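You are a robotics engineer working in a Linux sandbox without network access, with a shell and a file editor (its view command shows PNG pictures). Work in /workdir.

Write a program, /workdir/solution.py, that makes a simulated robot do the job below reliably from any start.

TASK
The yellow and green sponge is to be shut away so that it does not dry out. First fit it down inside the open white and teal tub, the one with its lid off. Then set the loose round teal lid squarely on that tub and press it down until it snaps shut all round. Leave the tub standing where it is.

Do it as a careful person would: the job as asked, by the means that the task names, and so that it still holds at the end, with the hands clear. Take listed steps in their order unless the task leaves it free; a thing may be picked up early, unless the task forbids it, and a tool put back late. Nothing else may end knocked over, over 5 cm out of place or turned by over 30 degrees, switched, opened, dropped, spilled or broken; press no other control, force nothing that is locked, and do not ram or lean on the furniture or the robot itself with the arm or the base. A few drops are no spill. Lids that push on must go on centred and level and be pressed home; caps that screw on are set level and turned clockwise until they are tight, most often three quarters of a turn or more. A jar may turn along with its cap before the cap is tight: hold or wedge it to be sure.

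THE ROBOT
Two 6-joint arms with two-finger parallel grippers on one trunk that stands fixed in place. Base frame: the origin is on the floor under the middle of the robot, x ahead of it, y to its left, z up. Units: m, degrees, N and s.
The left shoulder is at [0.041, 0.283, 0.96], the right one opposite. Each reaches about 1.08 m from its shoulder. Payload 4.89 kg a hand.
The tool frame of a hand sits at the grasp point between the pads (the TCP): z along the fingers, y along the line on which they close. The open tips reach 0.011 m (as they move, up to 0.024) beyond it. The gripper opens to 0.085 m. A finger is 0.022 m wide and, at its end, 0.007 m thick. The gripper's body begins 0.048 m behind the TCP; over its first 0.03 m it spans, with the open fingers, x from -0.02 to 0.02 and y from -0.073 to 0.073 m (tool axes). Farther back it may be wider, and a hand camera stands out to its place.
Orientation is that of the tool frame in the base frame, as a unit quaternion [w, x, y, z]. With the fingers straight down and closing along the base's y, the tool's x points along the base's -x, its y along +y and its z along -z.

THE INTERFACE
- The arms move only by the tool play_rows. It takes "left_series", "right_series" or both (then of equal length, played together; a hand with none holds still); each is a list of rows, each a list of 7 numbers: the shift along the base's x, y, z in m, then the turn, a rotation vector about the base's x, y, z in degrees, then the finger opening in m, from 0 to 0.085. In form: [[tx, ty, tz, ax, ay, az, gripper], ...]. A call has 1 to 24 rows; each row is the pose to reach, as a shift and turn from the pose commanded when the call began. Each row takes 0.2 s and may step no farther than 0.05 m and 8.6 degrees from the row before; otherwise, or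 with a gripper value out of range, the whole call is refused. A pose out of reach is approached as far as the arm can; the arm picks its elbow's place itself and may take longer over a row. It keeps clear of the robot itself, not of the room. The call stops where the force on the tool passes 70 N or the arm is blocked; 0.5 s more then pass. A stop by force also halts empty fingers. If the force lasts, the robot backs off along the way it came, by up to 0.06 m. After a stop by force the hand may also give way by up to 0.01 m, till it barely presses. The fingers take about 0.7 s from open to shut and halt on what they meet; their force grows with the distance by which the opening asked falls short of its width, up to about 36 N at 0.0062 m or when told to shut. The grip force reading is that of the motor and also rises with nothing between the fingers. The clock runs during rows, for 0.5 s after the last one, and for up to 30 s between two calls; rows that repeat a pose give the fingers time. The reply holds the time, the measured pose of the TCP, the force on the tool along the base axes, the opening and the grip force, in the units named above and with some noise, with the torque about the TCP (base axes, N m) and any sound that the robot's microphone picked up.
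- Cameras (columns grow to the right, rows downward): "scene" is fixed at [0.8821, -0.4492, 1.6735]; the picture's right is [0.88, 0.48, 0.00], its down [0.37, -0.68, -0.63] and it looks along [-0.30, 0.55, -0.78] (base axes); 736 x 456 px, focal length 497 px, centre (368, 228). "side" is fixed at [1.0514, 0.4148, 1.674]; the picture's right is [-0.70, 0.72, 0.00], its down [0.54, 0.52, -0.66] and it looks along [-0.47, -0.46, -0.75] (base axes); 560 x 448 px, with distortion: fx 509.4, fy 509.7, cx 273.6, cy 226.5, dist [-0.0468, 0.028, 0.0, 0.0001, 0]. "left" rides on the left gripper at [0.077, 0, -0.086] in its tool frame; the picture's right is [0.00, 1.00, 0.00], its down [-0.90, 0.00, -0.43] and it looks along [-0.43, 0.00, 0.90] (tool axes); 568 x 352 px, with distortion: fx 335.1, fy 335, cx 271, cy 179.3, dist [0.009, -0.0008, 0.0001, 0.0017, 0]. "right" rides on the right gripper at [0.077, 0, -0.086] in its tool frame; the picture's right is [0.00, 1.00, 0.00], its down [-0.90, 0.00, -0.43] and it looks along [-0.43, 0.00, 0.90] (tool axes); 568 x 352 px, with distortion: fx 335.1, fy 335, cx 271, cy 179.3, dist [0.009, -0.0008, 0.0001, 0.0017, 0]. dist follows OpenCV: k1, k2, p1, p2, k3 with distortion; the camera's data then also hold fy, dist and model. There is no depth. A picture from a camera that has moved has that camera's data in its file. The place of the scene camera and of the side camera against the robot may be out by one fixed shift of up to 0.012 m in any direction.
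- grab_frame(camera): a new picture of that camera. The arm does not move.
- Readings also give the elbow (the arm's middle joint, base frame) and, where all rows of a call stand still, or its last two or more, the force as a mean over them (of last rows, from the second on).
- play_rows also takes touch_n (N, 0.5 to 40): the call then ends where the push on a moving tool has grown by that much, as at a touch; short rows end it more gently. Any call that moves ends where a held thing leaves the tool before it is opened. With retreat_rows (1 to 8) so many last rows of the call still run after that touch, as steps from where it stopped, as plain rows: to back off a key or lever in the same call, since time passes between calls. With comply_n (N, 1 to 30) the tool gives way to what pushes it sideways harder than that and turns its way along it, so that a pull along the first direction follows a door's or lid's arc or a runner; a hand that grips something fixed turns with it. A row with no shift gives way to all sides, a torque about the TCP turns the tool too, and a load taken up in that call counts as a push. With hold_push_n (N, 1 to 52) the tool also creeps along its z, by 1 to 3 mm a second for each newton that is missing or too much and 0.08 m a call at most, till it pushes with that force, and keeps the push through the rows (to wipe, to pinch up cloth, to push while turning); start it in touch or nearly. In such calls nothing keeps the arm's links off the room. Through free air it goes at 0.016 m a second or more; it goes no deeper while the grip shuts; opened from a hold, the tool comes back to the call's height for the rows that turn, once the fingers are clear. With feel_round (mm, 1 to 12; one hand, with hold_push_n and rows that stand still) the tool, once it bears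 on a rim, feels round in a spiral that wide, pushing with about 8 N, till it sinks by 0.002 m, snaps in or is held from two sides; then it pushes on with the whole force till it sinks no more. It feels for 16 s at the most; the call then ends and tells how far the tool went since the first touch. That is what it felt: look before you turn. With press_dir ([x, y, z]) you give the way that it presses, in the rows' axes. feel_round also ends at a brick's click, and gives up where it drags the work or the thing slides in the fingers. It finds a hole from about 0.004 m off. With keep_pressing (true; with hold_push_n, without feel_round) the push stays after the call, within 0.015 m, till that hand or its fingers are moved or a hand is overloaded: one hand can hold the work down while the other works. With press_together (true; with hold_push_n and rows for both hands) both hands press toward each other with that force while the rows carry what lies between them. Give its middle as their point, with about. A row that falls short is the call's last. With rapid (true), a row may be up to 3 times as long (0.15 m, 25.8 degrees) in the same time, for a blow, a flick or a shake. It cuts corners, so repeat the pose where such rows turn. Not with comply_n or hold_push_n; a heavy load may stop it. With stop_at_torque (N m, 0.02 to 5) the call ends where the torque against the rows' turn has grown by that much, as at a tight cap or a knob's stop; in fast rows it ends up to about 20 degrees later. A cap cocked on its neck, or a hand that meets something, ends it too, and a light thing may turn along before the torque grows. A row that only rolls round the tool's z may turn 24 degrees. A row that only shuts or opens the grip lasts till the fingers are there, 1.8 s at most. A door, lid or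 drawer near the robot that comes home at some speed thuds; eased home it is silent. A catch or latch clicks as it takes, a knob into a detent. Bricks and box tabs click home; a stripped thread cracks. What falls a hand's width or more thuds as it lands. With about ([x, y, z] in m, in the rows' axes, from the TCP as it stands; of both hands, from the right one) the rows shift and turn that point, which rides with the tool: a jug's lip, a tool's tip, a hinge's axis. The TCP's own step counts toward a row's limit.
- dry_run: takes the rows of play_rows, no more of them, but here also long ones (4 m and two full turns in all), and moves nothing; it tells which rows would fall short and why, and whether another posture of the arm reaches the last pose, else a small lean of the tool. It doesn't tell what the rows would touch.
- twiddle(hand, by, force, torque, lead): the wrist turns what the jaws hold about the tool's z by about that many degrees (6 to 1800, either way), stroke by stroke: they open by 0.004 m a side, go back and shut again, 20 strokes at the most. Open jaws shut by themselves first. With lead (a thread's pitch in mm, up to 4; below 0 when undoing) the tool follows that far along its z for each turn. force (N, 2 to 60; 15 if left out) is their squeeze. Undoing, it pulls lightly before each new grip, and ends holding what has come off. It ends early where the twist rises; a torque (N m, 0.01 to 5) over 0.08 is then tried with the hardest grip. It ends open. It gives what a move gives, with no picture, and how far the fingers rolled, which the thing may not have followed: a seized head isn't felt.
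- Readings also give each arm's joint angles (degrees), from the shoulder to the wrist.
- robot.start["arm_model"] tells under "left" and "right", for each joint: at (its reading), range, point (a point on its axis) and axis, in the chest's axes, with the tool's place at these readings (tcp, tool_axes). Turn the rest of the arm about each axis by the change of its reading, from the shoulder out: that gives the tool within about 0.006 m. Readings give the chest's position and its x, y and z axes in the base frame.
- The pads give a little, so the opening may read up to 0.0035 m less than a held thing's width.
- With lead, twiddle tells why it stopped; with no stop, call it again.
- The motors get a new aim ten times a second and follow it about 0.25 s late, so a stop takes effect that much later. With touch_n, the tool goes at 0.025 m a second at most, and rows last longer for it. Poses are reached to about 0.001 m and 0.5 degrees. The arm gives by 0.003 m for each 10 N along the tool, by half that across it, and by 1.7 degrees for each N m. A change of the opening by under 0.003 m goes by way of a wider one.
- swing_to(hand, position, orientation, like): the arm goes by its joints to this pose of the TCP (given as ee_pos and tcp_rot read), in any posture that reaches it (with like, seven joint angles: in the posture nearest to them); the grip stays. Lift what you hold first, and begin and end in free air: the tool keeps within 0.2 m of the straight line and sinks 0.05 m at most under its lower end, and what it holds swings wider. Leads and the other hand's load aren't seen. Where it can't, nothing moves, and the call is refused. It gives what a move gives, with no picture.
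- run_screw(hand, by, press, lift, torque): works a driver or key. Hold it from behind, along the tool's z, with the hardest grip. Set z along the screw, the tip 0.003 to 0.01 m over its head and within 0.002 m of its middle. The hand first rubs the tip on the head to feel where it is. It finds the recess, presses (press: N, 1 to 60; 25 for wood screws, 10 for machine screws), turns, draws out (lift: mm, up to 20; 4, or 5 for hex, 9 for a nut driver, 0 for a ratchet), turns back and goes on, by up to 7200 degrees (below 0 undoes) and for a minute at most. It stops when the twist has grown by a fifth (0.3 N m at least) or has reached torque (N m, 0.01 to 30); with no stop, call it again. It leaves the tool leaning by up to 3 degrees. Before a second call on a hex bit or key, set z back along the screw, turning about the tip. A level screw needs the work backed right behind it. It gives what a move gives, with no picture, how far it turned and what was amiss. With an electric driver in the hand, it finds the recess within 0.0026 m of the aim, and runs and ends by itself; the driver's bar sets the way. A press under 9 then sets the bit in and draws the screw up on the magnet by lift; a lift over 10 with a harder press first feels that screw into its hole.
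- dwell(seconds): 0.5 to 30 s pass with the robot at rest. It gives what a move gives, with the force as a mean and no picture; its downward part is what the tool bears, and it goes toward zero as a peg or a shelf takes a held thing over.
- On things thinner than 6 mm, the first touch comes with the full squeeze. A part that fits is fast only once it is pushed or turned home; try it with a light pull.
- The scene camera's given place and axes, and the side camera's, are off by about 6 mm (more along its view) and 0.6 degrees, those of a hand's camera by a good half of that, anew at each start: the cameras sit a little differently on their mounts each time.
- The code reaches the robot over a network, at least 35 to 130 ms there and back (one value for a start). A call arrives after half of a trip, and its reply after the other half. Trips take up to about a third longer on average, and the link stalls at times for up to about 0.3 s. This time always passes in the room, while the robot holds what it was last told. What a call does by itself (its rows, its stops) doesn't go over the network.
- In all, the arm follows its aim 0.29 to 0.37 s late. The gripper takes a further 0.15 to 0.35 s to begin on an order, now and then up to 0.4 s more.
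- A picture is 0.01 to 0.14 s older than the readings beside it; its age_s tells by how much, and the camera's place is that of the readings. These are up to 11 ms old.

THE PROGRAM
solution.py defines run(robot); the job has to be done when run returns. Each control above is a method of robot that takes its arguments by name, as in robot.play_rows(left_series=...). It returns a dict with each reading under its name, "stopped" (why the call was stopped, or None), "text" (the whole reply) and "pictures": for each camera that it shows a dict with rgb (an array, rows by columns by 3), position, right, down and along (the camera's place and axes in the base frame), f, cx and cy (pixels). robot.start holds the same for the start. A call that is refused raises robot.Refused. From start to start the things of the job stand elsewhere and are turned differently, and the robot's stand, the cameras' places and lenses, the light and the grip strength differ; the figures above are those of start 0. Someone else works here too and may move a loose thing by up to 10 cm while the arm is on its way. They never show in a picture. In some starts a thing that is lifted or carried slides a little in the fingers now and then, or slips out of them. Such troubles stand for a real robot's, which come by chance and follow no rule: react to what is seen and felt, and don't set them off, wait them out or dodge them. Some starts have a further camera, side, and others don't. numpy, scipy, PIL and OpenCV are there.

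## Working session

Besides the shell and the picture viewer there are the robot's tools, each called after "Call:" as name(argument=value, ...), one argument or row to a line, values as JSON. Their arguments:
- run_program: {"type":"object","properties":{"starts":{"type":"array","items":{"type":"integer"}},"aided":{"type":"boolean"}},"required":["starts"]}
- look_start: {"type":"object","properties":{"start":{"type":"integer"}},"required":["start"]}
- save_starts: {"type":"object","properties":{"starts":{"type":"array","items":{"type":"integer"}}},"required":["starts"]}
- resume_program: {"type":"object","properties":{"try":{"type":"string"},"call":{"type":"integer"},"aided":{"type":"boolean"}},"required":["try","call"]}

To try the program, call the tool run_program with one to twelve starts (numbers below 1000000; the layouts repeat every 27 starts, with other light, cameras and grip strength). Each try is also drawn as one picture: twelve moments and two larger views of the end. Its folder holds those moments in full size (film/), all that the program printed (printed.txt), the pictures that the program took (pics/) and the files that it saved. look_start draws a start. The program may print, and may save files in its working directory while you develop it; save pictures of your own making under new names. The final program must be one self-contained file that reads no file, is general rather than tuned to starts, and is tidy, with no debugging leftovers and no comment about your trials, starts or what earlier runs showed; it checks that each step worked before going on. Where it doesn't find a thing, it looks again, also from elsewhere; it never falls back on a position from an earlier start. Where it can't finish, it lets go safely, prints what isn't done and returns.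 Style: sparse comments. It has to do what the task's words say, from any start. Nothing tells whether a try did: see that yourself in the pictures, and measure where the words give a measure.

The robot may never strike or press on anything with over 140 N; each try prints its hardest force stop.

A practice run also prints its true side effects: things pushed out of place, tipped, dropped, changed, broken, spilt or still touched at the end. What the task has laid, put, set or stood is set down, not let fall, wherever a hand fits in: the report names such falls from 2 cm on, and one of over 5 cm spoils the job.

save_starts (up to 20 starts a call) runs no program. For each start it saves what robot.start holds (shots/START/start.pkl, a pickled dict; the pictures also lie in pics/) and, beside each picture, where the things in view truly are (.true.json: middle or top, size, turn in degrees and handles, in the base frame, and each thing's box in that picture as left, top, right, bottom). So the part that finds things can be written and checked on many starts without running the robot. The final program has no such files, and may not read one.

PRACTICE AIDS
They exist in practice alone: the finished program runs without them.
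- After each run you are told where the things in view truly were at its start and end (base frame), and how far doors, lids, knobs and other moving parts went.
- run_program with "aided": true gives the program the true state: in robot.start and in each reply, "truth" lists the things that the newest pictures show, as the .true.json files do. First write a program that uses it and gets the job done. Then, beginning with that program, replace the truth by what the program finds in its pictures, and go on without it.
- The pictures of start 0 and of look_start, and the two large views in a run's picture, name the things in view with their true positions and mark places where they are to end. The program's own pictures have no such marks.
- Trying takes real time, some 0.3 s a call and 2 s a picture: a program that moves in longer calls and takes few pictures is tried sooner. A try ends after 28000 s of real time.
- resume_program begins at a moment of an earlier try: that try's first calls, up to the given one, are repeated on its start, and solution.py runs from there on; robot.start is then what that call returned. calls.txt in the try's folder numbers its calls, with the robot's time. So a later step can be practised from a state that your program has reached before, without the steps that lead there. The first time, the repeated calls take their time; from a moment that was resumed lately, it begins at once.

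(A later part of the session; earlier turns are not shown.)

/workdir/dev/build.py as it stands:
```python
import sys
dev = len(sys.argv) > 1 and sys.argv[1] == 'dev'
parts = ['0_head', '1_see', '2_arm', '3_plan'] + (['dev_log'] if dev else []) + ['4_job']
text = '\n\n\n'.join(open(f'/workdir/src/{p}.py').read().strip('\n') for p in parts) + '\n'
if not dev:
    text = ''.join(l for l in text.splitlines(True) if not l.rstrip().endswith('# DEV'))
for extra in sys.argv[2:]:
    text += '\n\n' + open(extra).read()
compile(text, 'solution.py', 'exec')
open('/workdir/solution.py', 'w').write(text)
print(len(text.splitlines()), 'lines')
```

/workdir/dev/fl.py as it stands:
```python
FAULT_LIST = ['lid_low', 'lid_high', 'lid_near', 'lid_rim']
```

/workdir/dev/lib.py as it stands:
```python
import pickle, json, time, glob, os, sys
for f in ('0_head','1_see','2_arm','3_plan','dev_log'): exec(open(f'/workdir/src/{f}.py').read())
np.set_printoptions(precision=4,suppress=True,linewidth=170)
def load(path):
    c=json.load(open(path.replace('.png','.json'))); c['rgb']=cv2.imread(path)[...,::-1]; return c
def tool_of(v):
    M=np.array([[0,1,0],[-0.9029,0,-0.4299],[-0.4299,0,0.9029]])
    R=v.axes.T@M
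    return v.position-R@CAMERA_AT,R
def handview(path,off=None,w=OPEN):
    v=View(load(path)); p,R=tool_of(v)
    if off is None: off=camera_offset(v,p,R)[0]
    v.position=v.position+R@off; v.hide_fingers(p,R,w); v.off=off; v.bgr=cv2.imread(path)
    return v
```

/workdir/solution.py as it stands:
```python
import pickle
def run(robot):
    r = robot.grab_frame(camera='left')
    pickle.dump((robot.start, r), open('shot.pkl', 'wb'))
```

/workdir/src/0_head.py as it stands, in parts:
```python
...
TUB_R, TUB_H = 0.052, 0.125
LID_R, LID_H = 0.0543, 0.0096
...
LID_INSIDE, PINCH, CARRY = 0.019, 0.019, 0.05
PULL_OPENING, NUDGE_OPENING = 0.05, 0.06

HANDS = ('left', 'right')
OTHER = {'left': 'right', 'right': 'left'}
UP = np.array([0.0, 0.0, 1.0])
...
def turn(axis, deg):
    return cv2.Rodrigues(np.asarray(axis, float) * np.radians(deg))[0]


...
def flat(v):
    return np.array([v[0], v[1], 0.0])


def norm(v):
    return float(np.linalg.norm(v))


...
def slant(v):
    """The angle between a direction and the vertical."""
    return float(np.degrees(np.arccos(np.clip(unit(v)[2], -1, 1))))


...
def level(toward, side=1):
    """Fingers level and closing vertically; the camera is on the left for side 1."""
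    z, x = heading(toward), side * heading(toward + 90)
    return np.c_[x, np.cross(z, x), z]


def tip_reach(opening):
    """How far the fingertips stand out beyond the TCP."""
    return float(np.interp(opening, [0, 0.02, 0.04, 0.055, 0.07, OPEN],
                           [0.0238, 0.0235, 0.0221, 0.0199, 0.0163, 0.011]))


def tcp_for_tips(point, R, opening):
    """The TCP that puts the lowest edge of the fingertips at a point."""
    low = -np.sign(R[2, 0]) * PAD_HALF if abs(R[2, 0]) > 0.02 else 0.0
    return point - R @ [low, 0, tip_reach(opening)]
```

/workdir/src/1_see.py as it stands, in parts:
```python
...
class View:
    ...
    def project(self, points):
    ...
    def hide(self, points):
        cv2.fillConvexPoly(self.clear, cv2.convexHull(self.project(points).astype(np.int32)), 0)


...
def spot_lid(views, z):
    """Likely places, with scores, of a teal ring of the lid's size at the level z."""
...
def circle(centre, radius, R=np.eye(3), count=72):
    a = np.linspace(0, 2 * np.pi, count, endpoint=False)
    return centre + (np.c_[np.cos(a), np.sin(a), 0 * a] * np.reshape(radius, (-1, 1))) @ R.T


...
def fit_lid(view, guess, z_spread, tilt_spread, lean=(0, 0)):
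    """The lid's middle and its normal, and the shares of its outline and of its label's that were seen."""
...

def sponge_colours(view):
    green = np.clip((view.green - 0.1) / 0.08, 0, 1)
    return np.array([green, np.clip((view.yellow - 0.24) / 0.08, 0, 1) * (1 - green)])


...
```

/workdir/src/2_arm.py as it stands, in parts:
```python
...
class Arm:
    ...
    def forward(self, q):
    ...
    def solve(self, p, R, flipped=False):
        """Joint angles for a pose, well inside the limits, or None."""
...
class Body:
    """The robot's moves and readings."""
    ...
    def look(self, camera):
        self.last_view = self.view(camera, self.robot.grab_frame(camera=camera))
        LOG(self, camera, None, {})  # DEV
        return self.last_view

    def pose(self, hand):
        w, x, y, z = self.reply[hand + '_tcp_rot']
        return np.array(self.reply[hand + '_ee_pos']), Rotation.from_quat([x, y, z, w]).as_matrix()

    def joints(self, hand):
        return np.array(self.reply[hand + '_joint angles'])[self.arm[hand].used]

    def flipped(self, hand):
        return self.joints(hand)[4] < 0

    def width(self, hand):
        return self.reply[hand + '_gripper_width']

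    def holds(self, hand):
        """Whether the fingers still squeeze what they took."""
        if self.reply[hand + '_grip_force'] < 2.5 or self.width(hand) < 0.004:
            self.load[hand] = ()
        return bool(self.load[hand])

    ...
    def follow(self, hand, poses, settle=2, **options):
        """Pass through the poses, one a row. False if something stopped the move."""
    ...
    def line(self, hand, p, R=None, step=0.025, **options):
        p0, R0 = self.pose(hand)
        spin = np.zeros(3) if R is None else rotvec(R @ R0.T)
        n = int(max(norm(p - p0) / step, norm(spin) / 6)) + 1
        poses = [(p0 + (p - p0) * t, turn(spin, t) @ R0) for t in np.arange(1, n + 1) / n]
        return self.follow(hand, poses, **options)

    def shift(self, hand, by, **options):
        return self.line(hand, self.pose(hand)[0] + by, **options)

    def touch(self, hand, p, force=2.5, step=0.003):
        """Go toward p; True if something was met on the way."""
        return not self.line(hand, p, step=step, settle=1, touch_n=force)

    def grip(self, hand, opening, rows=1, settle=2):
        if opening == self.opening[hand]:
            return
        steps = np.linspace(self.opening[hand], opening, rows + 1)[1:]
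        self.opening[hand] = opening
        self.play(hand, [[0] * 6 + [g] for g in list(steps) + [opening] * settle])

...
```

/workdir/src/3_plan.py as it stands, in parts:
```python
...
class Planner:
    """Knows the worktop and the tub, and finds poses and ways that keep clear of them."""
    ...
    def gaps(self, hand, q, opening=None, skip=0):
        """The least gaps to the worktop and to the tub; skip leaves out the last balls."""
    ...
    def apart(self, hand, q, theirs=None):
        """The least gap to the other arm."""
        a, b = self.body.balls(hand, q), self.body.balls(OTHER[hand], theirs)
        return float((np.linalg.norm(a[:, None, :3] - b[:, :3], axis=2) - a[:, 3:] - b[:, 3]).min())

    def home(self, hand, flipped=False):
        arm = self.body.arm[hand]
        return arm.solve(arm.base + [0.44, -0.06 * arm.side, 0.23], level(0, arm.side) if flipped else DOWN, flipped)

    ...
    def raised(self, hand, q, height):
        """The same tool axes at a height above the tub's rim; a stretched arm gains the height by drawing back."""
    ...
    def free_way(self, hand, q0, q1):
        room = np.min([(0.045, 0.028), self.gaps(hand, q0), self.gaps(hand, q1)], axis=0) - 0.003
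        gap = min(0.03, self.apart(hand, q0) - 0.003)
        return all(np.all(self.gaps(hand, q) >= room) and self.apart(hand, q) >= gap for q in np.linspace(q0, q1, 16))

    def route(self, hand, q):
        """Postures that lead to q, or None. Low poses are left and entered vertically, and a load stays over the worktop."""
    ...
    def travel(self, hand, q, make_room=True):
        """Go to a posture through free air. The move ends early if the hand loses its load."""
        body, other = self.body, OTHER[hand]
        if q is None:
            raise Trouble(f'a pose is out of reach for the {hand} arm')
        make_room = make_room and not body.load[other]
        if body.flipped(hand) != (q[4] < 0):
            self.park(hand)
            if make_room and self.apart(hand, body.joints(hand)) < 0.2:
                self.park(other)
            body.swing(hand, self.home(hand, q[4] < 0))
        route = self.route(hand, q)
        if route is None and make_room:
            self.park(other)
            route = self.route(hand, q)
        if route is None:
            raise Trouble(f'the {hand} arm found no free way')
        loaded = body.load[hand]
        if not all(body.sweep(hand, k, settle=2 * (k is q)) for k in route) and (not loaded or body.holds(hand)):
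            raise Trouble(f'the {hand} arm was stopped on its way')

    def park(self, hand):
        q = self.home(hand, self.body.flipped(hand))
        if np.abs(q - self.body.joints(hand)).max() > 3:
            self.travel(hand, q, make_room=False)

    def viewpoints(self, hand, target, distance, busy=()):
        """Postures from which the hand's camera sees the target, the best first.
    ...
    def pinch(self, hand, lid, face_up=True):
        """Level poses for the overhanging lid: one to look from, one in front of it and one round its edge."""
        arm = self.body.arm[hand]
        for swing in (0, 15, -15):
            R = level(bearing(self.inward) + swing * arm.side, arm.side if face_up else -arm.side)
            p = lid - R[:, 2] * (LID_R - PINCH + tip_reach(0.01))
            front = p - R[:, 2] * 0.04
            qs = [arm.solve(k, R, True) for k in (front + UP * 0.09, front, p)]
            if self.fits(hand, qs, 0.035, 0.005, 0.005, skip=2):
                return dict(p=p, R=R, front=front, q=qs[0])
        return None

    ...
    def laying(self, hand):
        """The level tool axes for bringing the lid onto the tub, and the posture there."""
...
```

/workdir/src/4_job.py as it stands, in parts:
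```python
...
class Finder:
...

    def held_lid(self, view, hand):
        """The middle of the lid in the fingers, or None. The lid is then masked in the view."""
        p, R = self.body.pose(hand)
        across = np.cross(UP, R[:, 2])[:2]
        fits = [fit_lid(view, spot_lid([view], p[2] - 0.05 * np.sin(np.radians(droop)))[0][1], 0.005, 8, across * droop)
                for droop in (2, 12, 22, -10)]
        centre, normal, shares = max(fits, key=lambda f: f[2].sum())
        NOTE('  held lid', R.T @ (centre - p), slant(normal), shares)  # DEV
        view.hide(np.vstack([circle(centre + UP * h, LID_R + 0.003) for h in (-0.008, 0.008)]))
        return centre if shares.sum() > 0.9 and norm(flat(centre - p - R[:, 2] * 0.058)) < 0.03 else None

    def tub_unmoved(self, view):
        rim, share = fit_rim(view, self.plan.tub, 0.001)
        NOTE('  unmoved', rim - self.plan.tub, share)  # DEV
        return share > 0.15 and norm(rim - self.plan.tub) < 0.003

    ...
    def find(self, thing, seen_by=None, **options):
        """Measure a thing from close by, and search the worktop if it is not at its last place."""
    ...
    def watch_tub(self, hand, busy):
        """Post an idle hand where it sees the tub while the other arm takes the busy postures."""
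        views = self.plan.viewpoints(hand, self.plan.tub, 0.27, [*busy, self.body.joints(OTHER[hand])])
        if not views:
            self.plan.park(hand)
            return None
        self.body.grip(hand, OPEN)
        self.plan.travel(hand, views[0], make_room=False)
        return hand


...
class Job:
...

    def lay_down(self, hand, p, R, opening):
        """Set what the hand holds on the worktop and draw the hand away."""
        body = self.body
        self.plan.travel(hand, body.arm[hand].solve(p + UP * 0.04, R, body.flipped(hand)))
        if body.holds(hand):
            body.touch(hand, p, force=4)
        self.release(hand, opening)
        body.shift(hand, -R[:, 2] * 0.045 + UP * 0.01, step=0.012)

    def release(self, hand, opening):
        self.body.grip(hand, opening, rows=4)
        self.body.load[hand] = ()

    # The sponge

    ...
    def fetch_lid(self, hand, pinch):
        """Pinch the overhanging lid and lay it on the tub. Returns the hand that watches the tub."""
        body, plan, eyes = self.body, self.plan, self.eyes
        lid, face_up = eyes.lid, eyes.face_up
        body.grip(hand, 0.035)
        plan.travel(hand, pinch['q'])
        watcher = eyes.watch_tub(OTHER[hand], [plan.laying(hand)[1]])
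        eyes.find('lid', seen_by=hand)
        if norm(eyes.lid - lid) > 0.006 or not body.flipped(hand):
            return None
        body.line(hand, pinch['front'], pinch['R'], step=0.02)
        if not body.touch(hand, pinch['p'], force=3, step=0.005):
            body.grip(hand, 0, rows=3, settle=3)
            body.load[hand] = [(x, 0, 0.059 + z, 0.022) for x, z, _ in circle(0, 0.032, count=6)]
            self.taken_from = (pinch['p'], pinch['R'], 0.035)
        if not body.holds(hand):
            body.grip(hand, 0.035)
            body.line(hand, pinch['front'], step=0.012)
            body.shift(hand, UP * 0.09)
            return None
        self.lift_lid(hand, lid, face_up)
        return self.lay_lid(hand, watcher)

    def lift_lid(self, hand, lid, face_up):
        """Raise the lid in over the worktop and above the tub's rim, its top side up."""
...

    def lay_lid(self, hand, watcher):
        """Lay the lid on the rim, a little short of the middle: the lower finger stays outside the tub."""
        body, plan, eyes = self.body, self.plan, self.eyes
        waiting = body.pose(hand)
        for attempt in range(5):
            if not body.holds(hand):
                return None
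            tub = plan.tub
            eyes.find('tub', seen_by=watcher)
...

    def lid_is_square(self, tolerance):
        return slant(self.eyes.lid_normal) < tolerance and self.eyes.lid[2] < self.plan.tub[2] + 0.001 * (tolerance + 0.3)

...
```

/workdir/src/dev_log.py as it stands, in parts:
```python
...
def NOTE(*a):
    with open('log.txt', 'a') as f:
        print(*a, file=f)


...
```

View /tmp/m.png

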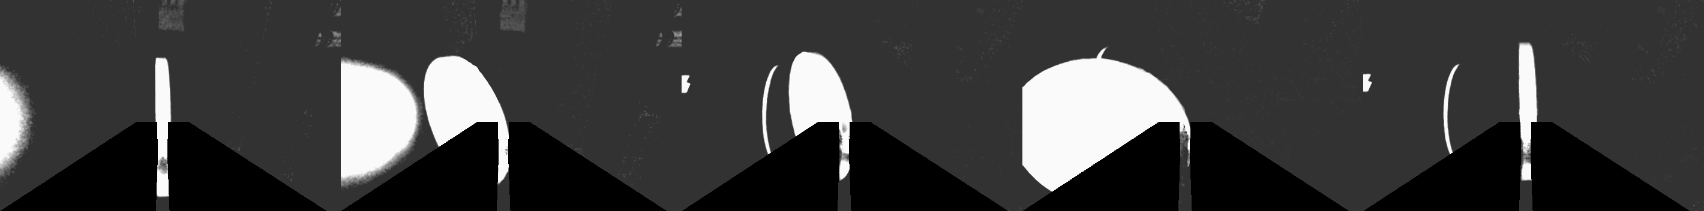

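```bash
cd /workdir && python3 - <<'E'
import re
def sub(f, a, b, n=1):
    s=open(f).read()
    assert s.count(a)>=1, (f,a)
    open(f,'w').write(s.replace(a,b) if n==0 else s.replace(a,b,n))
sub('src/0_head.py', "PULL_OPENING, NUDGE_OPENING = 0.05, 0.06\n", "PULL_OPENING, NUDGE_OPENING, PINCH_OPENING = 0.05, 0.06, 0.035\nMOST_DROOP = 25\n")
sub('src/0_head.py', '''def tcp_for_tips(point, R, opening):''', '''def drooped(p, R, droop):
    """The middle and the axes of a lid that hangs down by an angle from level fingers."""
    tilt = turn(np.cross(UP, R[:, 2]), droop)
    return p + R[:, 2] * 0.015 + tilt @ R[:, 2] * 0.046, tilt


def tcp_for_tips(point, R, opening):''')
sub('src/1_see.py', '''def sponge_colours(view):''', '''def fit_droop(view, p, R):
    """The angle by which the lid hangs down from the level fingers, seen from the side by that hand's camera."""
    teal = np.minimum(view.teal / 0.2, 1)

    def match(droop):
        centre, tilt = drooped(p, R, droop)
        uv = view.project(np.vstack([circle(centre + tilt[:, 2] * h, LID_R, tilt) for h in (-LID_H / 2, LID_H / 2)]))
        inside = cv2.fillConvexPoly(np.zeros_like(teal), cv2.convexHull(uv.astype(np.int32)), 1)
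        around = cv2.dilate(inside, np.ones((21, 21))) - inside
        within, without = (np.average(teal, weights=part * view.clear + 1e-9) for part in (inside, around))
        return within - without

    return max(range(0, 91, 3), key=match)


def sponge_colours(view):''')
sub('src/2_arm.py', "self.width(hand) < 0.004", "self.width(hand) < 0.0015")
s=open('src/4_job.py').read()
a=s.index("    def held_lid(self, view, hand):"); b=s.index("    def tub_unmoved")
s=s[:a]+'''    def droop(self, hand):
        """How far the pinched lid hangs down; the planner takes it over."""
        p, R = self.body.pose(hand)
        droop = fit_droop(self.body.look(hand), p, R)
        centre, tilt = drooped(p, R, droop)
        self.body.load[hand] = [(*(R.T @ (k - p)), 0.022) for k in circle(centre, 0.032, tilt, count=6)]
        NOTE('  droop', droop)  # DEV
        return droop

    def held_lid(self, view, hand, droop):
        """The middle of the lid in the fingers, or None. The lid is then masked in the view."""
        p, R = self.body.pose(hand)
        guess, across = drooped(p, R, droop)[0], np.cross(UP, R[:, 2])[:2]
        fits = [fit_lid(view, k, 0.005, 8, across * droop) for k in (guess, spot_lid([view], guess[2])[0][1])]
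        centre, normal, shares = max(fits, key=lambda f: f[2].sum())
        NOTE('  held lid', R.T @ (centre - p), slant(normal), shares)  # DEV
        view.hide(np.vstack([circle(centre + UP * h, LID_R + 0.003) for h in (-0.008, 0.008)]))
        return centre if shares.sum() > 0.9 and norm(centre - guess) < 0.03 else None

'''+s[b:]
a=s.index("    def lay_down(self"); b=s.index("    def release(")
s=s[:a]+'''    def lay_down(self, hand, p, R, opening):
        """Set what the hand holds on the worktop and draw the hand away. A drooping lid is levelled about its low edge."""
        body = self.body
        droop = self.eyes.droop(hand) if body.flipped(hand) else 0
        arc = [(p + 0.1 * (R[:, 2] * (1 - np.cos(a)) + UP * np.sin(a)), R) for a in np.radians(range(droop, -1, -3))]
        self.plan.travel(hand, body.arm[hand].solve(arc[0][0] + UP * 0.04, R, body.flipped(hand)))
        if body.holds(hand):
            body.touch(hand, arc[0][0], force=4)
            if droop:
                body.follow(hand, arc, touch_n=15)
        self.release(hand, opening)
        body.shift(hand, -R[:, 2] * 0.045 + UP * 0.01, step=0.012)

'''+s[b:]
a=s.index("    def lay_lid(self"); b=s.index("    def lid_is_square(")
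s=s[:a]+'''    def hold_clear(self, hand):
        """Bring the pinched lid's low edge to the carrying height. Returns how far the lid droops."""
        droop = self.eyes.droop(hand)
        rise = self.plan.tub[2] + CARRY + 0.1 * np.sin(np.radians(droop)) - self.body.pose(hand)[0][2]
        if rise > 0.008:
            self.body.shift(hand, UP * rise, step=0.012)
        return droop

    def lay_lid(self, hand, watcher):
        """Lay the lid on the rim, a little short of the middle: the lower finger stays outside the tub."""
        body, plan, eyes = self.body, self.plan, self.eyes
        waiting = body.pose(hand)

        def across(p, R=None):
            body.line(hand, np.r_[p[:2], body.pose(hand)[0][2]], R)

        for attempt in range(5):
            tub = plan.tub
            eyes.find('tub', seen_by=watcher)
            moved = norm(plan.tub - tub)
            R, q = plan.laying(hand)
            if not watcher or moved > 0.02 or plan.apart(hand, q) < 0.03:
                watcher = eyes.watch_tub(OTHER[hand], [q, plan.raised(hand, q, CARRY)])
            if not body.holds(hand) or self.hold_clear(hand) > MOST_DROOP:
                break
            ahead, aside = R[:, 2], R[:, 0]
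            goal = plan.tub - ahead * (TUB_R + 0.004 + tip_reach(0.01)) + UP * (LID_H / 2 + 0.0005)
            across(goal, R)
            if not body.holds(hand):
                break
            droop = self.hold_clear(hand)
            view = body.look(watcher or body.fixed_cameras[0])
            lid = eyes.held_lid(view, hand, droop) if droop <= MOST_DROOP else None
            if lid is not None and (eyes.tub_unmoved(view) or (attempt and moved < 0.003)):
                goal += aside * ((plan.tub - lid) @ aside)
                body.shift(hand, flat(goal - body.pose(hand)[0]) - UP * 0.015, step=0.008, settle=1)
                # A lid that droops a little is levelled by the rim.
                body.touch(hand, goal, force=4.5, step=0.0025)
                if body.pose(hand)[0][2] < goal[2] + 0.004 or not body.holds(hand):
                    self.release(hand, 0.04)
                    body.shift(hand, -ahead * 0.03, step=0.005)
                    eyes.lid = plan.tub + flat(lid - plan.tub) @ ahead * ahead + UP * 0.003
                    return watcher
                self.hold_clear(hand)
            across(*waiting)
        if body.holds(hand):
            self.lay_down(hand, *self.taken_from)
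        return None

'''+s[b:]
s=s.replace("body.grip(hand, 0.035)","body.grip(hand, PINCH_OPENING)").replace("pinch['R'], 0.035)","pinch['R'], PINCH_OPENING)")
s=s.replace('''        self.lift_lid(hand, lid, face_up)
        return self.lay_lid(hand, watcher)''','''        self.lift_lid(hand, lid, face_up)
        return self.lay_lid(hand, watcher) if body.holds(hand) else None''')
open('src/4_job.py','w').write(s)
sub('src/3_plan.py', "self.fits(hand, qs, 0.035, 0.005, 0.005, skip=2)", "self.fits(hand, qs, PINCH_OPENING, 0.005, 0.005, skip=2)")
E
echo "FAULT_LIST = ['lid_low']" > dev/fl.py; python3 dev/build.py dev dev/fl.py dev/fault.py
```

```text
1535 lines
```

Call:
run_program(
  starts=[28,32,33,35],
  aided=true,
)

```text
start 28: the program ran to its end; ended at 350 s after 158 calls; force stops 0; side effects: none; picture: runs/026_start28/film.png
truly, at the start (base frame, m): sponge middle [0.896, -0.232, 0.874]; stain powder tub middle [0.863, -0.033, 0.921], turned -112.0 degrees
truly, at the end (base frame, m): sponge middle [0.854, -0.039, 0.909]; stain powder tub middle [0.861, -0.033, 0.921], turned -111.0 degrees
truly, parts that move: top drawer slides from 0 (shut) to 440 (open) mm: 0 at the start, 0 to 0 on the way, 0 at the end; second drawer slides from 0 (shut) to 440 (open) mm: 0 at the start, 0 to 0 on the way, 0 at the end; right cupboard door turns from 0 (shut) to 95 (open) degrees: 0 at the start, 0 to 0 on the way, 0 at the end
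fault lid_low
The sponge is in the tub and the lid has snapped shut.

start 32: the program ran to its end; ended at 239 s after 102 calls; force stops 0; side effects: none; picture: runs/026_start32/film.png
truly, at the start (base frame, m): sponge middle [0.763, -0.29, 0.874]; stain powder tub middle [0.82, 0.023, 0.921], turned 57.0 degrees
truly, at the end (base frame, m): sponge middle [0.807, 0.016, 0.909]; stain powder tub middle [0.818, 0.021, 0.921], turned 59.0 degrees; lid middle [0.713, 0.198, 0.863], turned -91.0 degrees; right cupboard door middle [0.729, 0.193, 0.475], turned to 0.0 degrees (shut 0.0, open 95.0); brown wax tin middle [1.02, 0.07, 0.869], turned -90.0 degrees; brown wax tin's lid middle [1.02, 0.07, 0.878], turned -90.0 degrees
truly, parts that move: top drawer slides from 0 (shut) to 440 (open) mm: 0 at the start, 0 to 0 on the way, 0 at the end; right cupboard door turns from 0 (shut) to 95 (open) degrees: 0 at the start, 0 to 0 on the way, 0 at the end
fault lid_low
The left hand could not be cleared: the left arm found no free way
The left hand could not be cleared: the left arm found no free way
Not done: the lid is not snapped shut (the left arm found no free way).

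start 33: the program ran to its end; ended at 203 s after 93 calls; force stops 0; side effects: none; picture: runs/026_start33/film.png
truly, at the start (base frame, m): sponge middle [0.813, -0.227, 0.874]; stain powder tub middle [0.886, -0.095, 0.921], turned -107.0 degrees
truly, at the end (base frame, m): sponge middle [0.877, -0.103, 0.909]; stain powder tub middle [0.885, -0.095, 0.921], turned -106.0 degrees; lid middle [0.762, 0.199, 0.863], turned -91.0 degrees; right cupboard door middle [0.779, 0.193, 0.475], turned to 0.0 degrees (shut 0.0, open 95.0); brown wax tin middle [1.07, 0.07, 0.869], turned -90.0 degrees; brown wax tin's lid middle [1.07, 0.07, 0.878], turned -90.0 degrees
truly, parts that move: top drawer slides from 0 (shut) to 440 (open) mm: 0 at the start, 0 to 0 on the way, 0 at the end; second drawer slides from 0 (shut) to 440 (open) mm: 0 at the start, 0 to 0 on the way, 0 at the end; right cupboard door turns from 0 (shut) to 95 (open) degrees: 0 at the start, 0 to 0 on the way, 0 at the end
fault lid_low
The left hand could not be cleared: the left arm found no free way
The left hand could not be cleared: the left arm found no free way
Not done: the lid is not snapped shut (the left arm found no free way).

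start 35: the program ran to its end; ended at 216 s after 95 calls; force stops 0; side effects: none; picture: runs/026_start35/film.png
truly, at the start (base frame, m): sponge middle [0.743, -0.255, 0.874]; stain powder tub middle [0.895, -0.036, 0.921], turned 144.0 degrees
truly, at the end (base frame, m): sponge middle [0.88, -0.044, 0.909]; stain powder tub middle [0.892, -0.039, 0.921], turned 147.0 degrees; lid middle [0.71, 0.199, 0.863], turned -90.0 degrees; right cupboard door middle [0.729, 0.193, 0.475], turned to 0.0 degrees (shut 0.0, open 95.0); brown wax tin middle [1.02, 0.07, 0.869], turned -90.0 degrees; brown wax tin's lid middle [1.02, 0.07, 0.878], turned -90.0 degrees
truly, parts that move: top drawer slides from 0 (shut) to 440 (open) mm: 0 at the start, 0 to 0 on the way, 0 at the end; second drawer slides from 0 (shut) to 440 (open) mm: 0 at the start, 0 to 0 on the way, 0 at the end; right cupboard door turns from 0 (shut) to 95 (open) degrees: 0 at the start, 0 to 0 on the way, 0 at the end
fault lid_low
The left hand could not be cleared: the left arm found no free way
The left hand could not be cleared: the left arm found no free way
Not done: the lid is not snapped shut (the left arm found no free way).
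```

```bash
cd /workdir && for s in 32 35; do echo == $s; grep -n -A32 DROPPED runs/026_start$s/log.txt | cut -c1-250| sed 's/sponge\[[^]]*\]//'; done
```

```text
== 32
97:DROPPED {'name': 'lid', 'centre': [0.765, 0.198, 0.906], 'size': [0.112, 0.112, 0.01], 'yaw': -90.0, 'tilt': 42, 'foot_top_z': [0.865, 0.948]}
98-  #82 look right
99-  rim [0.8185 0.021  0.9814] 0.9722222222222222
100-  #83 look left
101-  droop 42
102-  #84 194.7 l 16  [0.7092, 0.199, 1.0975] F [0.6, -0.1, 0.3] w 0.0098 28.7   er tub[0.818, 0.021, 0.921] lid[0.765, 0.199, 1.062]42 INHAND [  0 -35  56]
103-  #85 look left
104-  droop 45
105-  #86 197.3 l 8  [0.6683, 0.1981, 0.9732] F [0.7, -0.2, -0.1] w 0.0098 28.6   er tub[0.818, 0.021, 0.921] lid[0.722, 0.198, 0.934]47 INHAND [  0 -39  54]
106-  #87 200.8 l 15 {'touch_n': 4} [0.6689, 0.1974, 0.9406] F [-0.5, -0.2, 0.8] w 0.0098 28.7 ['stopped in row 14 (left hand): TOUCH']  er tub[0.818, 0.021, 0.921] lid[0.722, 0.197, 0.902]47 INHAND [  0 -39  53]
107-  #88 205.4 l 18 {'touch_n': 15} [0.6396, 0.1982, 0.8628] F [-0.8, -0.3, 2.2] w 0.0098 28.5   er tub[0.818, 0.021, 0.921] lid[0.713, 0.198, 0.863] INHAND [ 0  0 73]
108-  #89 207.7 l 6  [0.6395, 0.1982, 0.8625] F [0.4, 0.0, -0.6] w 0.0353 0.1   er tub[0.818, 0.021, 0.921] lid[0.713, 0.198, 0.863] INHAND [ 0  0 74]
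109-  #90 209.9 l 6  [0.5949, 0.1993, 0.8728] F [0.2, 0.2, -0.8] w 0.0353 0.1   er tub[0.818, 0.021, 0.921] lid[0.713, 0.198, 0.863]
110-  #91 213.0 r 11  [0.6399, 0.1402, 1.1209] F [-0.3, -0.5, -0.2] w 0.0855 0.0   er tub[0.818, 0.021, 0.921] lid[0.713, 0.198, 0.863]
111-  #92 215.4 r 8  [0.6403, 0.14, 0.9782] F [-0.3, 0.4, -0.1] w 0.0855 0.0   er tub[0.818, 0.021, 0.921] lid[0.713, 0.198, 0.863]
112-  #93 look right
113-  lid [0.7124 0.1966 0.8629] [-0.376  -0.2455] 1.0 1.0
114-  #94 217.4 l 3  [0.595, 0.1992, 0.8728] F [-0.8, 1.3, -0.3] w 0.0503 0.0   er tub[0.818, 0.021, 0.921] lid[0.713, 0.198, 0.863]
115-trouble Trouble('the left arm found no free way') 
116-  #95 223.1 r 24  [0.5071, -0.3544, 1.1873] F [-0.3, -0.6, 0.8] w 0.0855 0.0   er tub[0.818, 0.021, 0.921] lid[0.713, 0.198, 0.863]
117-  #96 224.7 r 4  [0.4999, -0.3592, 1.19] F [0.4, -0.7, -0.3] w 0.0855 0.1   er tub[0.818, 0.021, 0.921] lid[0.713, 0.198, 0.863]
118-  #97 230.3 r 24  [0.6925, 0.1734, 1.0037] F [0.1, -0.1, 0.1] w 0.0855 0.0   er tub[0.818, 0.021, 0.921] lid[0.713, 0.198, 0.863]
119-  #98 231.7 r 3  [0.691, 0.1764, 1.0018] F [0.2, -0.7, -0.1] w 0.0855 0.1   er tub[0.818, 0.021, 0.921] lid[0.713, 0.198, 0.863]
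120-  #99 look right
121-  lid [0.7126 0.1986 0.863 ] [-0.0279 -0.3781] 1.0 1.0
122-trouble Trouble('the left arm found no free way') 
123-  #100 237.6 r 24  [0.5084, -0.3549, 1.1898] F [-0.2, 0.2, 0.3] w 0.0855 0.1   er tub[0.818, 0.021, 0.921] lid[0.713, 0.198, 0.863]
124-  #101 239.2 r 4  [0.5007, -0.3592, 1.1897] F [0.6, -0.4, -0.6] w 0.0855 0.0   er tub[0.818, 0.021, 0.921] lid[0.713, 0.198, 0.863]
== 35
90:DROPPED {'name': 'lid', 'centre': [0.761, 0.197, 0.901], 'size': [0.112, 0.112, 0.01], 'yaw': -90.0, 'tilt': 45, 'foot_top_z': [0.858, 0.945]}
91-  #76 look right
92-  rim [ 0.8907 -0.0376  0.9814] 0.9722222222222222
93-  #77 look left
94-  droop 45
95-  #78 174.2 l 16  [0.7074, 0.1981, 1.1035] F [0.6, -0.5, -0.6] w 0.0096 31.4   er tub[0.892, -0.039, 0.921] lid[0.761, 0.198, 1.066]45 INHAND [  0 -37  54]
96-  #79 look left
97-  droop 48
98-  #80 176.7 l 8  [0.669, 0.2002, 0.9752] F [0.7, -0.1, -0.7] w 0.0096 31.9   er tub[0.892, -0.039, 0.921] lid[0.723, 0.2, 0.938]45 INHAND [  0 -37  54]
99-  #81 180.2 l 14 {'touch_n': 4} [0.6707, 0.1986, 0.938] F [-0.6, 0.7, 2.8] w 0.0096 31.7   er tub[0.892, -0.039, 0.921] lid[0.725, 0.199, 0.901]45 INHAND [  1 -37  54]
100-  #82 184.9 l 19 {'touch_n': 15} [0.6368, 0.1994, 0.8627] F [-0.4, 0.4, 3.2] w 0.0096 32.2   er tub[0.892, -0.039, 0.921] lid[0.71, 0.199, 0.863] INHAND [ 0  0 73]
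101-  #83 187.0 l 6  [0.6369, 0.1993, 0.8616] F [-0.6, 0.1, -0.1] w 0.0356 0.1   er tub[0.892, -0.039, 0.921] lid[0.71, 0.199, 0.863] INHAND [ 0  2 73]
102-  #84 188.9 l 6  [0.5914, 0.2004, 0.8711] F [-1.0, 0.0, -0.8] w 0.0356 0.1   er tub[0.892, -0.039, 0.921] lid[0.71, 0.199, 0.863]
103-  #85 192.3 r 13  [0.6374, 0.1422, 0.9787] F [-0.3, 0.0, 0.0] w 0.0846 0.0   er tub[0.892, -0.039, 0.921] lid[0.71, 0.199, 0.863]
104-  #86 look right
105-  lid [0.7082 0.1992 0.8627] [-0.436  -0.3715] 1.0 1.0
106-  #87 194.2 l 3  [0.591, 0.1999, 0.8711] F [0.3, -0.2, 0.4] w 0.0504 0.0   er tub[0.892, -0.039, 0.921] lid[0.71, 0.199, 0.863]
107-trouble Trouble('the left arm found no free way') 
108-  #88 199.8 r 24  [0.5084, -0.3554, 1.1862] F [0.7, 1.2, -0.6] w 0.0846 0.0   er tub[0.892, -0.039, 0.921] lid[0.71, 0.199, 0.863]
109-  #89 201.4 r 4  [0.5004, -0.3598, 1.189] F [0.0, 0.1, -0.3] w 0.0846 0.0   er tub[0.892, -0.039, 0.921] lid[0.71, 0.199, 0.863]
110-  #90 207.0 r 24  [0.6903, 0.1674, 1.0079] F [0.5, -0.4, -0.8] w 0.0846 0.1   er tub[0.892, -0.039, 0.921] lid[0.71, 0.199, 0.863]
111-  #91 208.5 r 4  [0.6869, 0.1789, 1.0015] F [-0.3, 0.6, -0.6] w 0.0846 0.0   er tub[0.892, -0.039, 0.921] lid[0.71, 0.199, 0.863]
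112-  #92 look right
113-  lid [0.7107 0.1987 0.8629] [-0.2615 -0.2524] 1.0 1.0
114-trouble Trouble('the left arm found no free way') 
115-  #93 214.3 r 24  [0.5077, -0.3541, 1.189] F [0.3, -0.3, 0.1] w 0.0846 0.1   er tub[0.892, -0.039, 0.921] lid[0.71, 0.199, 0.863]
116-  #94 215.8 r 4  [0.5008, -0.359, 1.1887] F [-0.3, -0.3, 0.6] w 0.0846 0.2   er tub[0.892, -0.039, 0.921] lid[0.71, 0.199, 0.863]
```

```bash
cd /workdir && cat dev/t11.py; grep -m1 -n "^map" runs/026_start32/log.txt | cut -c1-200; grep -n "^edge" runs/026_start32/log.txt; ls shots | head -50 | tr '\n' ' '
```

```text
exec(open('dev/lib.py').read())
EDGE=[.68,.695,.73,.725,.675,.675,.755,.69,.69,.665,.74,.73,.615,.615,.75,.635,.64,.62,.635,.675,.68,.7,.675,.685,.665,.615,.66]
class Rb: pass
def put(b,h,q):
    full=np.zeros(7); full[b.arm[h].used]=q; b.reply=dict(b.reply); b.reply[h+'_joint angles']=full
for s in range(0,27):
    rb=Rb(); rb.start=pickle.load(open(f'shots/{s}/start.pkl','rb'))
    th={t['name']:t for t in json.load(open(f'shots/{s}/pics/000_scene.true.json'))['things']}
    b=Body(rb); P=Planner(b); P.table=0.858; P.edge_point=np.array([EDGE[s],0,0.858]); P.inward=np.array([1.,0,0])
    P.tub=np.r_[th['stain powder tub']['centre'][:2],0.983]
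    c=np.array(th['sponge']['corners']); e=[flat(c[1]-c[0]),flat(c[2]-c[1])]; u=max(e,key=norm)
    fr=turn(UP,bearing(u)); t0=time.time(); c=np.array(th['sponge']['centre'])
    g,i,k=P.sponge_move(c,fr)
    d=i and (round(slant(-i['R'][:,2])), round(1000*(P.tub-i['p']-i['R'][:,2]*tip_reach(0.068))[2]), round(1000*norm(flat(P.tub-i['p'])),1))
    R,q=P.laying('left'); out=[]
    for a in range(0,360,45):
        put(b,'left',q); put(b,'right',P.home('right'))
        n=P.nudge(P.tub-heading(bearing(R[:,2])+a)*0.012,0.003)
        if n is None: out.append('-'); continue
        h=n['hand']; fl=n['qs'][0][4]<0; b.opening[h]=0.06
        put(b,OTHER[h],P.home(OTHER[h]))
        if h!='left' or not fl: put(b,h,P.home(h,fl))
        else: put(b,h,b.arm[h].solve(P.tub-R[:,2]*0.11,R,True))
        r=P.route(h,n['qs'][0]); Rn=b.arm[h].forward(n['qs'][0])[1]
        out.append('%s%d/%d%s'%(h[0],round(slant(-Rn[:,2])),round(wrap(bearing(n['end']-n['start'])-bearing(R[:,2])-a)),'' if r else '!!'))
        if a==0: dq=(n['qs'][0]-b.joints(h))[5].round()
    print(s,P.tub[:2],d,dq,' '.join(out),round(time.time()-t0,1))
11:map 3.813777208328247 0.8563733362217784 [0.683  0.201  0.8564] [1. 0. 0.] [0.8202 0.0221 0.9814] [ 0.771  -0.285   0.8874] [0.825  0.201  0.8612] {'left': (array([0.0021, 0.0017, 0.001 ]), 0.75866
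62:edge [0.6801 0.1988 0.8665]
0 1 10 11 12 13 14 15 16 17 18 19 2 20 21 22 23 24 25 26 27 28 29 3 30 31 32 33 34 35 36 37 38 39 4 5 6 7 8 9 
```

```bash
cd /workdir && cat > dev/t13.py <<'E'
exec(open('dev/lib.py').read())
class Rb: pass
def put(b,h,q):
    full=np.zeros(7); full[b.arm[h].used]=q; b.reply=dict(b.reply); b.reply[h+'_joint angles']=full
rb=Rb(); rb.start=pickle.load(open(f'shots/32/start.pkl','rb'))
b=Body(rb); P=Planner(b); P.table=0.858; P.edge_point=np.array([.68,0,0.858]); P.inward=np.array([1.,0,0]); P.tub=np.array([.818,.021,.982])
h='left'; b.opening[h]=0.05
q0=b.arm[h].solve(np.array([0.595, 0.1992, 0.8728]),level(0,1),True); put(b,h,q0); put(b,'right',P.home('right'))
print(q0, P.home(h,True), P.gaps(h,q0), P.apart(h,q0))
for z in (-0.02,0.14,0.22):
    up=P.raised(h,q0,z); print(z,up,b.arm[h].forward(up)[0],P.free_way(h,q0,up),P.free_way(h,up,P.home(h,True)))
    print([P.gaps(h,q).round(3) for q in np.linspace(q0,up,8)])
print(P.route(h,P.home(h,True)))
E
python3 dev/t13.py
```

```text
[  15.5993   27.5032  130.7482   68.2573 -105.6066   89.9971] [-23.5096 -33.3342 126.9991   3.6701 -66.4967  89.995 ] [0.0644 0.2127] 0.4970107033814495
-0.02 [  15.5991   13.9107  128.4579   52.3746 -105.6061   89.9971] [0.595  0.1992 0.962 ] True True
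[array([0.064, 0.213]), array([0.063, 0.211]), array([0.063, 0.211]), array([0.066, 0.21 ]), array([0.071, 0.21 ]), array([0.078, 0.211]), array([0.086, 0.211]), array([0.096, 0.213])]
0.14 [  15.5992   -2.044   116.5514   24.5132 -105.6063   89.9971] [0.595  0.1992 1.122 ] True True
[array([0.064, 0.213]), array([0.057, 0.203]), array([0.067, 0.197]), array([0.091, 0.193]), array([0.123, 0.193]), array([0.159, 0.197]), array([0.194, 0.212]), array([0.233, 0.235])]
0.22 [  15.5992   -5.6811  107.5719   11.8967 -105.6063   89.9971] [0.595  0.1992 1.202 ] True True
[array([0.064, 0.213]), array([0.053, 0.197]), array([0.072, 0.185]), array([0.11 , 0.179]), array([0.152, 0.18 ]), array([0.199, 0.199]), array([0.251, 0.233]), array([0.306, 0.278])]
[array([  15.5991,   13.9107,  128.4579,   52.3746, -105.6061,   89.9971]), array([-23.5096, -33.3342, 126.9991,   3.6701, -66.4967,  89.995 ])]
```

```bash
cd /workdir && cat > dev/sub.py <<'E'
def sub(f, a, b):
    f='/workdir/src/'+f
    s=open(f).read()
    assert s.count(a)==1, (f,a,s.count(a))
    open(f,'w').write(s.replace(a,b))
def between(f, a, b, new):
    f='/workdir/src/'+f
    s=open(f).read()
    i=s.index(a); j=s.index(b,i) if b else len(s)
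    open(f,'w').write(s[:i]+new+s[j:])
E
python3 - <<'E'
exec(open('/workdir/dev/sub.py').read())
sub('3_plan.py','''            self.park(hand)
            if make_room and self.apart(hand, body.joints(hand)) < 0.2:
                self.park(other)
''','''            self.park(hand, make_room)
            if make_room and self.apart(hand, body.joints(hand)) < 0.2:
                self.park(other, make_room=False)
''')
sub('3_plan.py','''            self.park(other)
            route = self.route(hand, q)''','''            self.park(other, make_room=False)
            route = self.route(hand, q)''')
sub('3_plan.py','''    def park(self, hand):''','''    def park(self, hand, make_room=True):''')
sub('3_plan.py','''            self.travel(hand, q, make_room=False)

    def viewpoints''','''            self.travel(hand, q, make_room)

    def viewpoints''')
sub('4_job.py','''            self.plan.park(hand)
            return None''','''            self.plan.park(hand, make_room=False)
            return None''')
E
python3 dev/build.py dev dev/fl.py dev/fault.py; grep -n -A75 DROPPED runs/026_start28/log.txt | cut -c1-220| sed 's/sponge\[[^]]*\]//' | grep -v "rim \[" | head -70
```

```text
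1535 lines
88:DROPPED {'name': 'lid', 'centre': [0.761, 0.203, 0.903], 'size': [0.112, 0.112, 0.01], 'yaw': -88.0, 'tilt': 45, 'foot_top_z': [0.858, 0.948]}
89-  #74 look right
91-  #75 look left
92-  droop 45
93-  #76 161.7 l 16  [0.7062, 0.2037, 1.0749] F [-0.3, 0.2, 0.1] w 0.0002 22.4 ['stopped in row 14 (left hand): the held thing left the tool']  er tub[0.861, -0.033, 0.921] lid[0.829, 0.221, 0
94-  #77 165.6 l 15  [0.4999, 0.3584, 1.1889] F [0.0, 0.0, -0.5] w 0.0002 21.7   er tub[0.861, -0.033, 0.921] lid[0.829, 0.221, 0.863]180
95-  #78 169.2 r 14  [0.6365, 0.145, 0.9781] F [0.8, 0.1, 0.6] w 0.0852 0.1   er tub[0.861, -0.033, 0.921] lid[0.829, 0.221, 0.863]180
96-  #79 look right
97-  lid [0.6953 0.2029 0.8629] [0. 0.] 0.0 0.0
98-  lid [0.8277 0.2215 0.8623] [-0.0939  0.0777] 0.5138888888888888 0.0
99-  lid [0.793  0.1826 0.8623] [-0.0286  0.0413] 0.05555555555555555 0.0
100-  #80 173.5 l swing  [0.5, 0.3596, 1.1899] F [-0.1, 0.2, 0.2] w 0.0002 22.1   er tub[0.861, -0.033, 0.921] lid[0.829, 0.221, 0.863]180
101-  #81 176.1 l 9  [0.5996, 0.2201, 1.2483] F [-0.3, -0.1, 0.4] w 0.0002 22.0   er tub[0.861, -0.033, 0.921] lid[0.829, 0.221, 0.863]180
102-  #82 181.7 r 24  [0.602, -0.2186, 1.2484] F [0.1, 0.1, 0.0] w 0.0852 0.0   er tub[0.861, -0.033, 0.921]
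103-  #83 183.0 r 3  [0.6006, -0.2202, 1.2502] F [-0.4, -0.2, 0.2] w 0.0852 0.1   er tub[0.861, -0.033, 0.921]
104-  #84 look scene
105-  #85 look side
106-  #86 look left
107-  #87 look right
108-  #88 185.9 l 3  [0.5996, 0.2202, 1.2483] F [0.4, 0.4, 0.1] w 0.0852 0.0   er tub[0.861, -0.033, 0.921]
109-  #89 189.9 l 16  [0.8221, 0.2202, 1.0058] F [0.4, -0.4, 0.0] w 0.0852 0.0   er tub[0.861, -0.033, 0.921] lid[0.829, 0.221, 0.863]180
110-  #90 look left
111-  lid [0.8285 0.2211 0.8624] [-0.012  -0.1447] 1.0 0.0
112-  #91 191.9 l 3  [0.8221, 0.2201, 1.0058] F [0.3, 0.5, 0.0] w 0.0507 0.0   er tub[0.861, -0.033, 0.921] lid[0.829, 0.221, 0.863]180
113-  #92 195.4 l 14  [0.9, 0.2217, 0.9631] F [0.4, -0.3, 1.0] w 0.0507 0.0   er tub[0.861, -0.033, 0.921] lid[0.829, 0.221, 0.863]180
114-  #93 197.2 l 5  [0.9001, 0.2197, 0.9286] F [0.0, 0.3, 0.3] w 0.0507 0.2   er tub[0.861, -0.033, 0.921] lid[0.829, 0.221, 0.863]180
115-  #94 198.9 l 5  [0.8992, 0.2223, 0.8985] F [0.2, 0.2, 0.3] w 0.0507 0.2   er tub[0.861, -0.033, 0.921] lid[0.829, 0.221, 0.863]180
116-  #95 202.0 l 15 {'touch_n': 3} [0.8997, 0.221, 0.8789] F [-0.7, -0.2, 0.3] w 0.0507 0.3 ['stopped in row 12 (left hand): TOUCH']  er tub[0.861, -0.033, 0.921] lid[0.829, 0.221, 0.863]180
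117-table error 0.0007911650796891267 True 0.0 0.0
118-  #96 203.3 l 3  [0.9008, 0.2209, 0.8809] F [0.3, 0.7, 0.8] w 0.0507 0.1   er tub[0.861, -0.033, 0.921] lid[0.829, 0.221, 0.863]180
119-  #97 207.5 l 17  [0.7554, 0.2218, 0.8824] F [0.2, 1.2, -0.3] w 0.0507 0.0   er tub[0.861, -0.033, 0.921] lid[0.695, 0.222, 0.863]180
120-  #98 208.8 l 3  [0.7605, 0.222, 0.8823] F [0.1, -0.2, -0.6] w 0.0507 0.1   er tub[0.861, -0.033, 0.921] lid[0.695, 0.222, 0.863]180
121-  #99 210.6 l 5  [0.7625, 0.2208, 0.9325] F [0.5, -0.1, 0.2] w 0.0507 0.0   er tub[0.861, -0.033, 0.921] lid[0.695, 0.222, 0.863]180
122-  #100 212.6 l 3  [0.7626, 0.2208, 0.9325] F [0.3, 0.0, -0.3] w 0.0852 0.2   er tub[0.861, -0.033, 0.921] lid[0.695, 0.222, 0.863]180
123-  #101 213.8 l 2  [0.7632, 0.2207, 0.9622] F [-0.1, -0.6, 0.5] w 0.0852 0.1   er tub[0.861, -0.033, 0.921] lid[0.695, 0.222, 0.863]180
124-  #102 215.7 l 6  [0.6986, 0.2228, 1.0041] F [0.2, 0.0, -0.7] w 0.0852 0.0   er tub[0.861, -0.033, 0.921] lid[0.695, 0.222, 0.863]180
125-  #103 look left
126-  lid [0.6952 0.2231 0.8625] [ 0.0424 -0.0114] 0.9583333333333334 0.0
127-  #104 217.8 l 3  [0.6986, 0.2228, 1.0041] F [1.2, -0.4, 0.2] w 0.0347 0.1   er tub[0.861, -0.033, 0.921] lid[0.695, 0.222, 0.863]180
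128-  #105 221.4 l 14  [0.5002, 0.3593, 1.1902] F [0.9, 0.0, -0.2] w 0.0347 0.0   er tub[0.861, -0.033, 0.921] lid[0.695, 0.222, 0.863]180
129-  #106 225.4 l swing  [0.4998, 0.3601, 1.1897] F [0.3, 0.3, -0.8] w 0.0347 0.0   er tub[0.861, -0.033, 0.921] lid[0.695, 0.222, 0.863]180
130-  #107 231.0 l 24  [0.6009, 0.2584, 1.0125] F [0.2, -0.9, -0.7] w 0.0347 0.0   er tub[0.861, -0.033, 0.921] lid[0.695, 0.222, 0.863]180
131-  #108 233.3 l 8  [0.5965, 0.2221, 0.9632] F [0.2, 0.3, 0.7] w 0.0347 0.1   er tub[0.861, -0.033, 0.921] lid[0.695, 0.222, 0.863]180
132-  #109 234.9 l 4  [0.5956, 0.2229, 0.9518] F [0.4, 0.0, -0.3] w 0.0347 0.1   er tub[0.861, -0.033, 0.921] lid[0.695, 0.222, 0.863]180
133-  #110 240.6 r 24  [0.8085, -0.1069, 1.1277] F [0.3, -0.7, 0.7] w 0.0852 0.0   er tub[0.861, -0.033, 0.921] lid[0.695, 0.222, 0.863]180
134-  #111 241.7 r 2  [0.8084, -0.1068, 1.1278] F [-0.2, 0.1, -0.3] w 0.0852 0.1   er tub[0.861, -0.033, 0.921] lid[0.695, 0.222, 0.863]180
135-  #112 look left
136-  lid [0.6975 0.223  0.8626] [0.3774 0.0413] 0.875 0.16666666666666666
137-  #113 244.0 l 7  [0.5971, 0.2242, 0.8628] F [-0.9, -0.4, -0.1] w 0.0347 0.1   er tub[0.861, -0.033, 0.921] lid[0.695, 0.222, 0.863]180
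138-  #114 246.6 l 9 {'touch_n': 3} [0.6355, 0.2216, 0.863] F [0.0, -0.2, -0.1] w 0.0347 0.0   er tub[0.861, -0.033, 0.921] lid[0.695, 0.222, 0.863]180
139-  #115 249.3 l 6  [0.6365, 0.2217, 0.8631] F [-0.5, -0.1, -0.6] w 0.0093 28.4   er tub[0.861, -0.033, 0.921] lid[0.695, 0.222, 0.865]178
140-  #116 252.7 l 13  [0.7059, 0.2223, 1.0377] F [1.0, -0.3, -0.3] w 0.0093 27.7   er tub[0.861, -0.033, 0.921] lid[0.765, 0.223, 1.04]178 INHAND [ 0 -2 59]
141-  #117 258.2 l 24  [0.7043, 0.2234, 1.0367] F [0.3, 0.3, 0.8] w 0.0093 27.9   er tub[0.861, -0.033, 0.921] lid[0.763, 0.223, 1.034]29 INHAND [-2 -2 59]
142-  #118 260.8 l 9  [0.705, 0.2223, 1.0367] F [0.1, 0.3, 0.5] w 0.0093 27.4   er tub[0.861, -0.033, 0.921] lid[0.764, 0.22, 1.035]3 INHAND [-3 -2 59]
143-  #119 look right
145-  #120 look left
146-  droop 3
147-  #121 264.2 l 12  [0.7901, 0.0085, 1.0357] F [0.0, -0.2, -0.1] w 0.0093 27.3   er tub[0.861, -0.033, 0.921] lid[0.84, -0.023, 1.034]2 INHAND [-3 -2 59]
148-  #122 look left
149-  droop 3
150-  #123 look right
151-  held lid [-0.0029 -0.0014  0.058 ] 3.4098394437281327 [0.9028 0.9722]
152-  unmoved [-0.0001 -0.0003  0.    ] 0.2916666666666667
153-  #124 266.1 l 3  [0.7928, 0.0082, 1.0208] F [0.6, -0.6, 0.6] w 0.0093 28.1   er tub[0.861, -0.033, 0.921] lid[0.843, -0.023, 1.019]2 INHAND [-3 -2 59]
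154-  #125 269.8 l 15 {'touch_n': 4.5} [0.7925, 0.0083, 0.9896] F [0.8, -0.1, 2.2] w 0.0093 27.7   er tub[0.861, -0.033, 0.921] lid[0.842, -0.023, 0.988]1 INHAND [-3 -2 58]
155-  #126 272.1 l 6  [0.7923, 0.0083, 0.9887] F [0.4, -0.1, -0.4] w 0.0401 0.1   er tub[0.861, -0.033, 0.921] lid[0.842, -0.023, 0.986]8 INHAND [-3 -2 59]
156-  #127 274.5 l 8  [0.7655, 0.0218, 0.9893] F [-0.4, 0.4, 0.0] w 0.0401 0.1   er tub[0.861, -0.033, 0.921] lid[0.842, -0.023, 0.986]8
157-  #128 look right
158-  lid [ 0.8411 -0.0221  0.986 ] [-4.7533  2.4356] 0.9444444444444444 1.0
159-nudge left [-0.0192  0.0101  0.    ] [-0.89   0.456  0.   ] [ 16.7463  33.1684  93.3451  36.5173 -78.9238  -0.0012]
```

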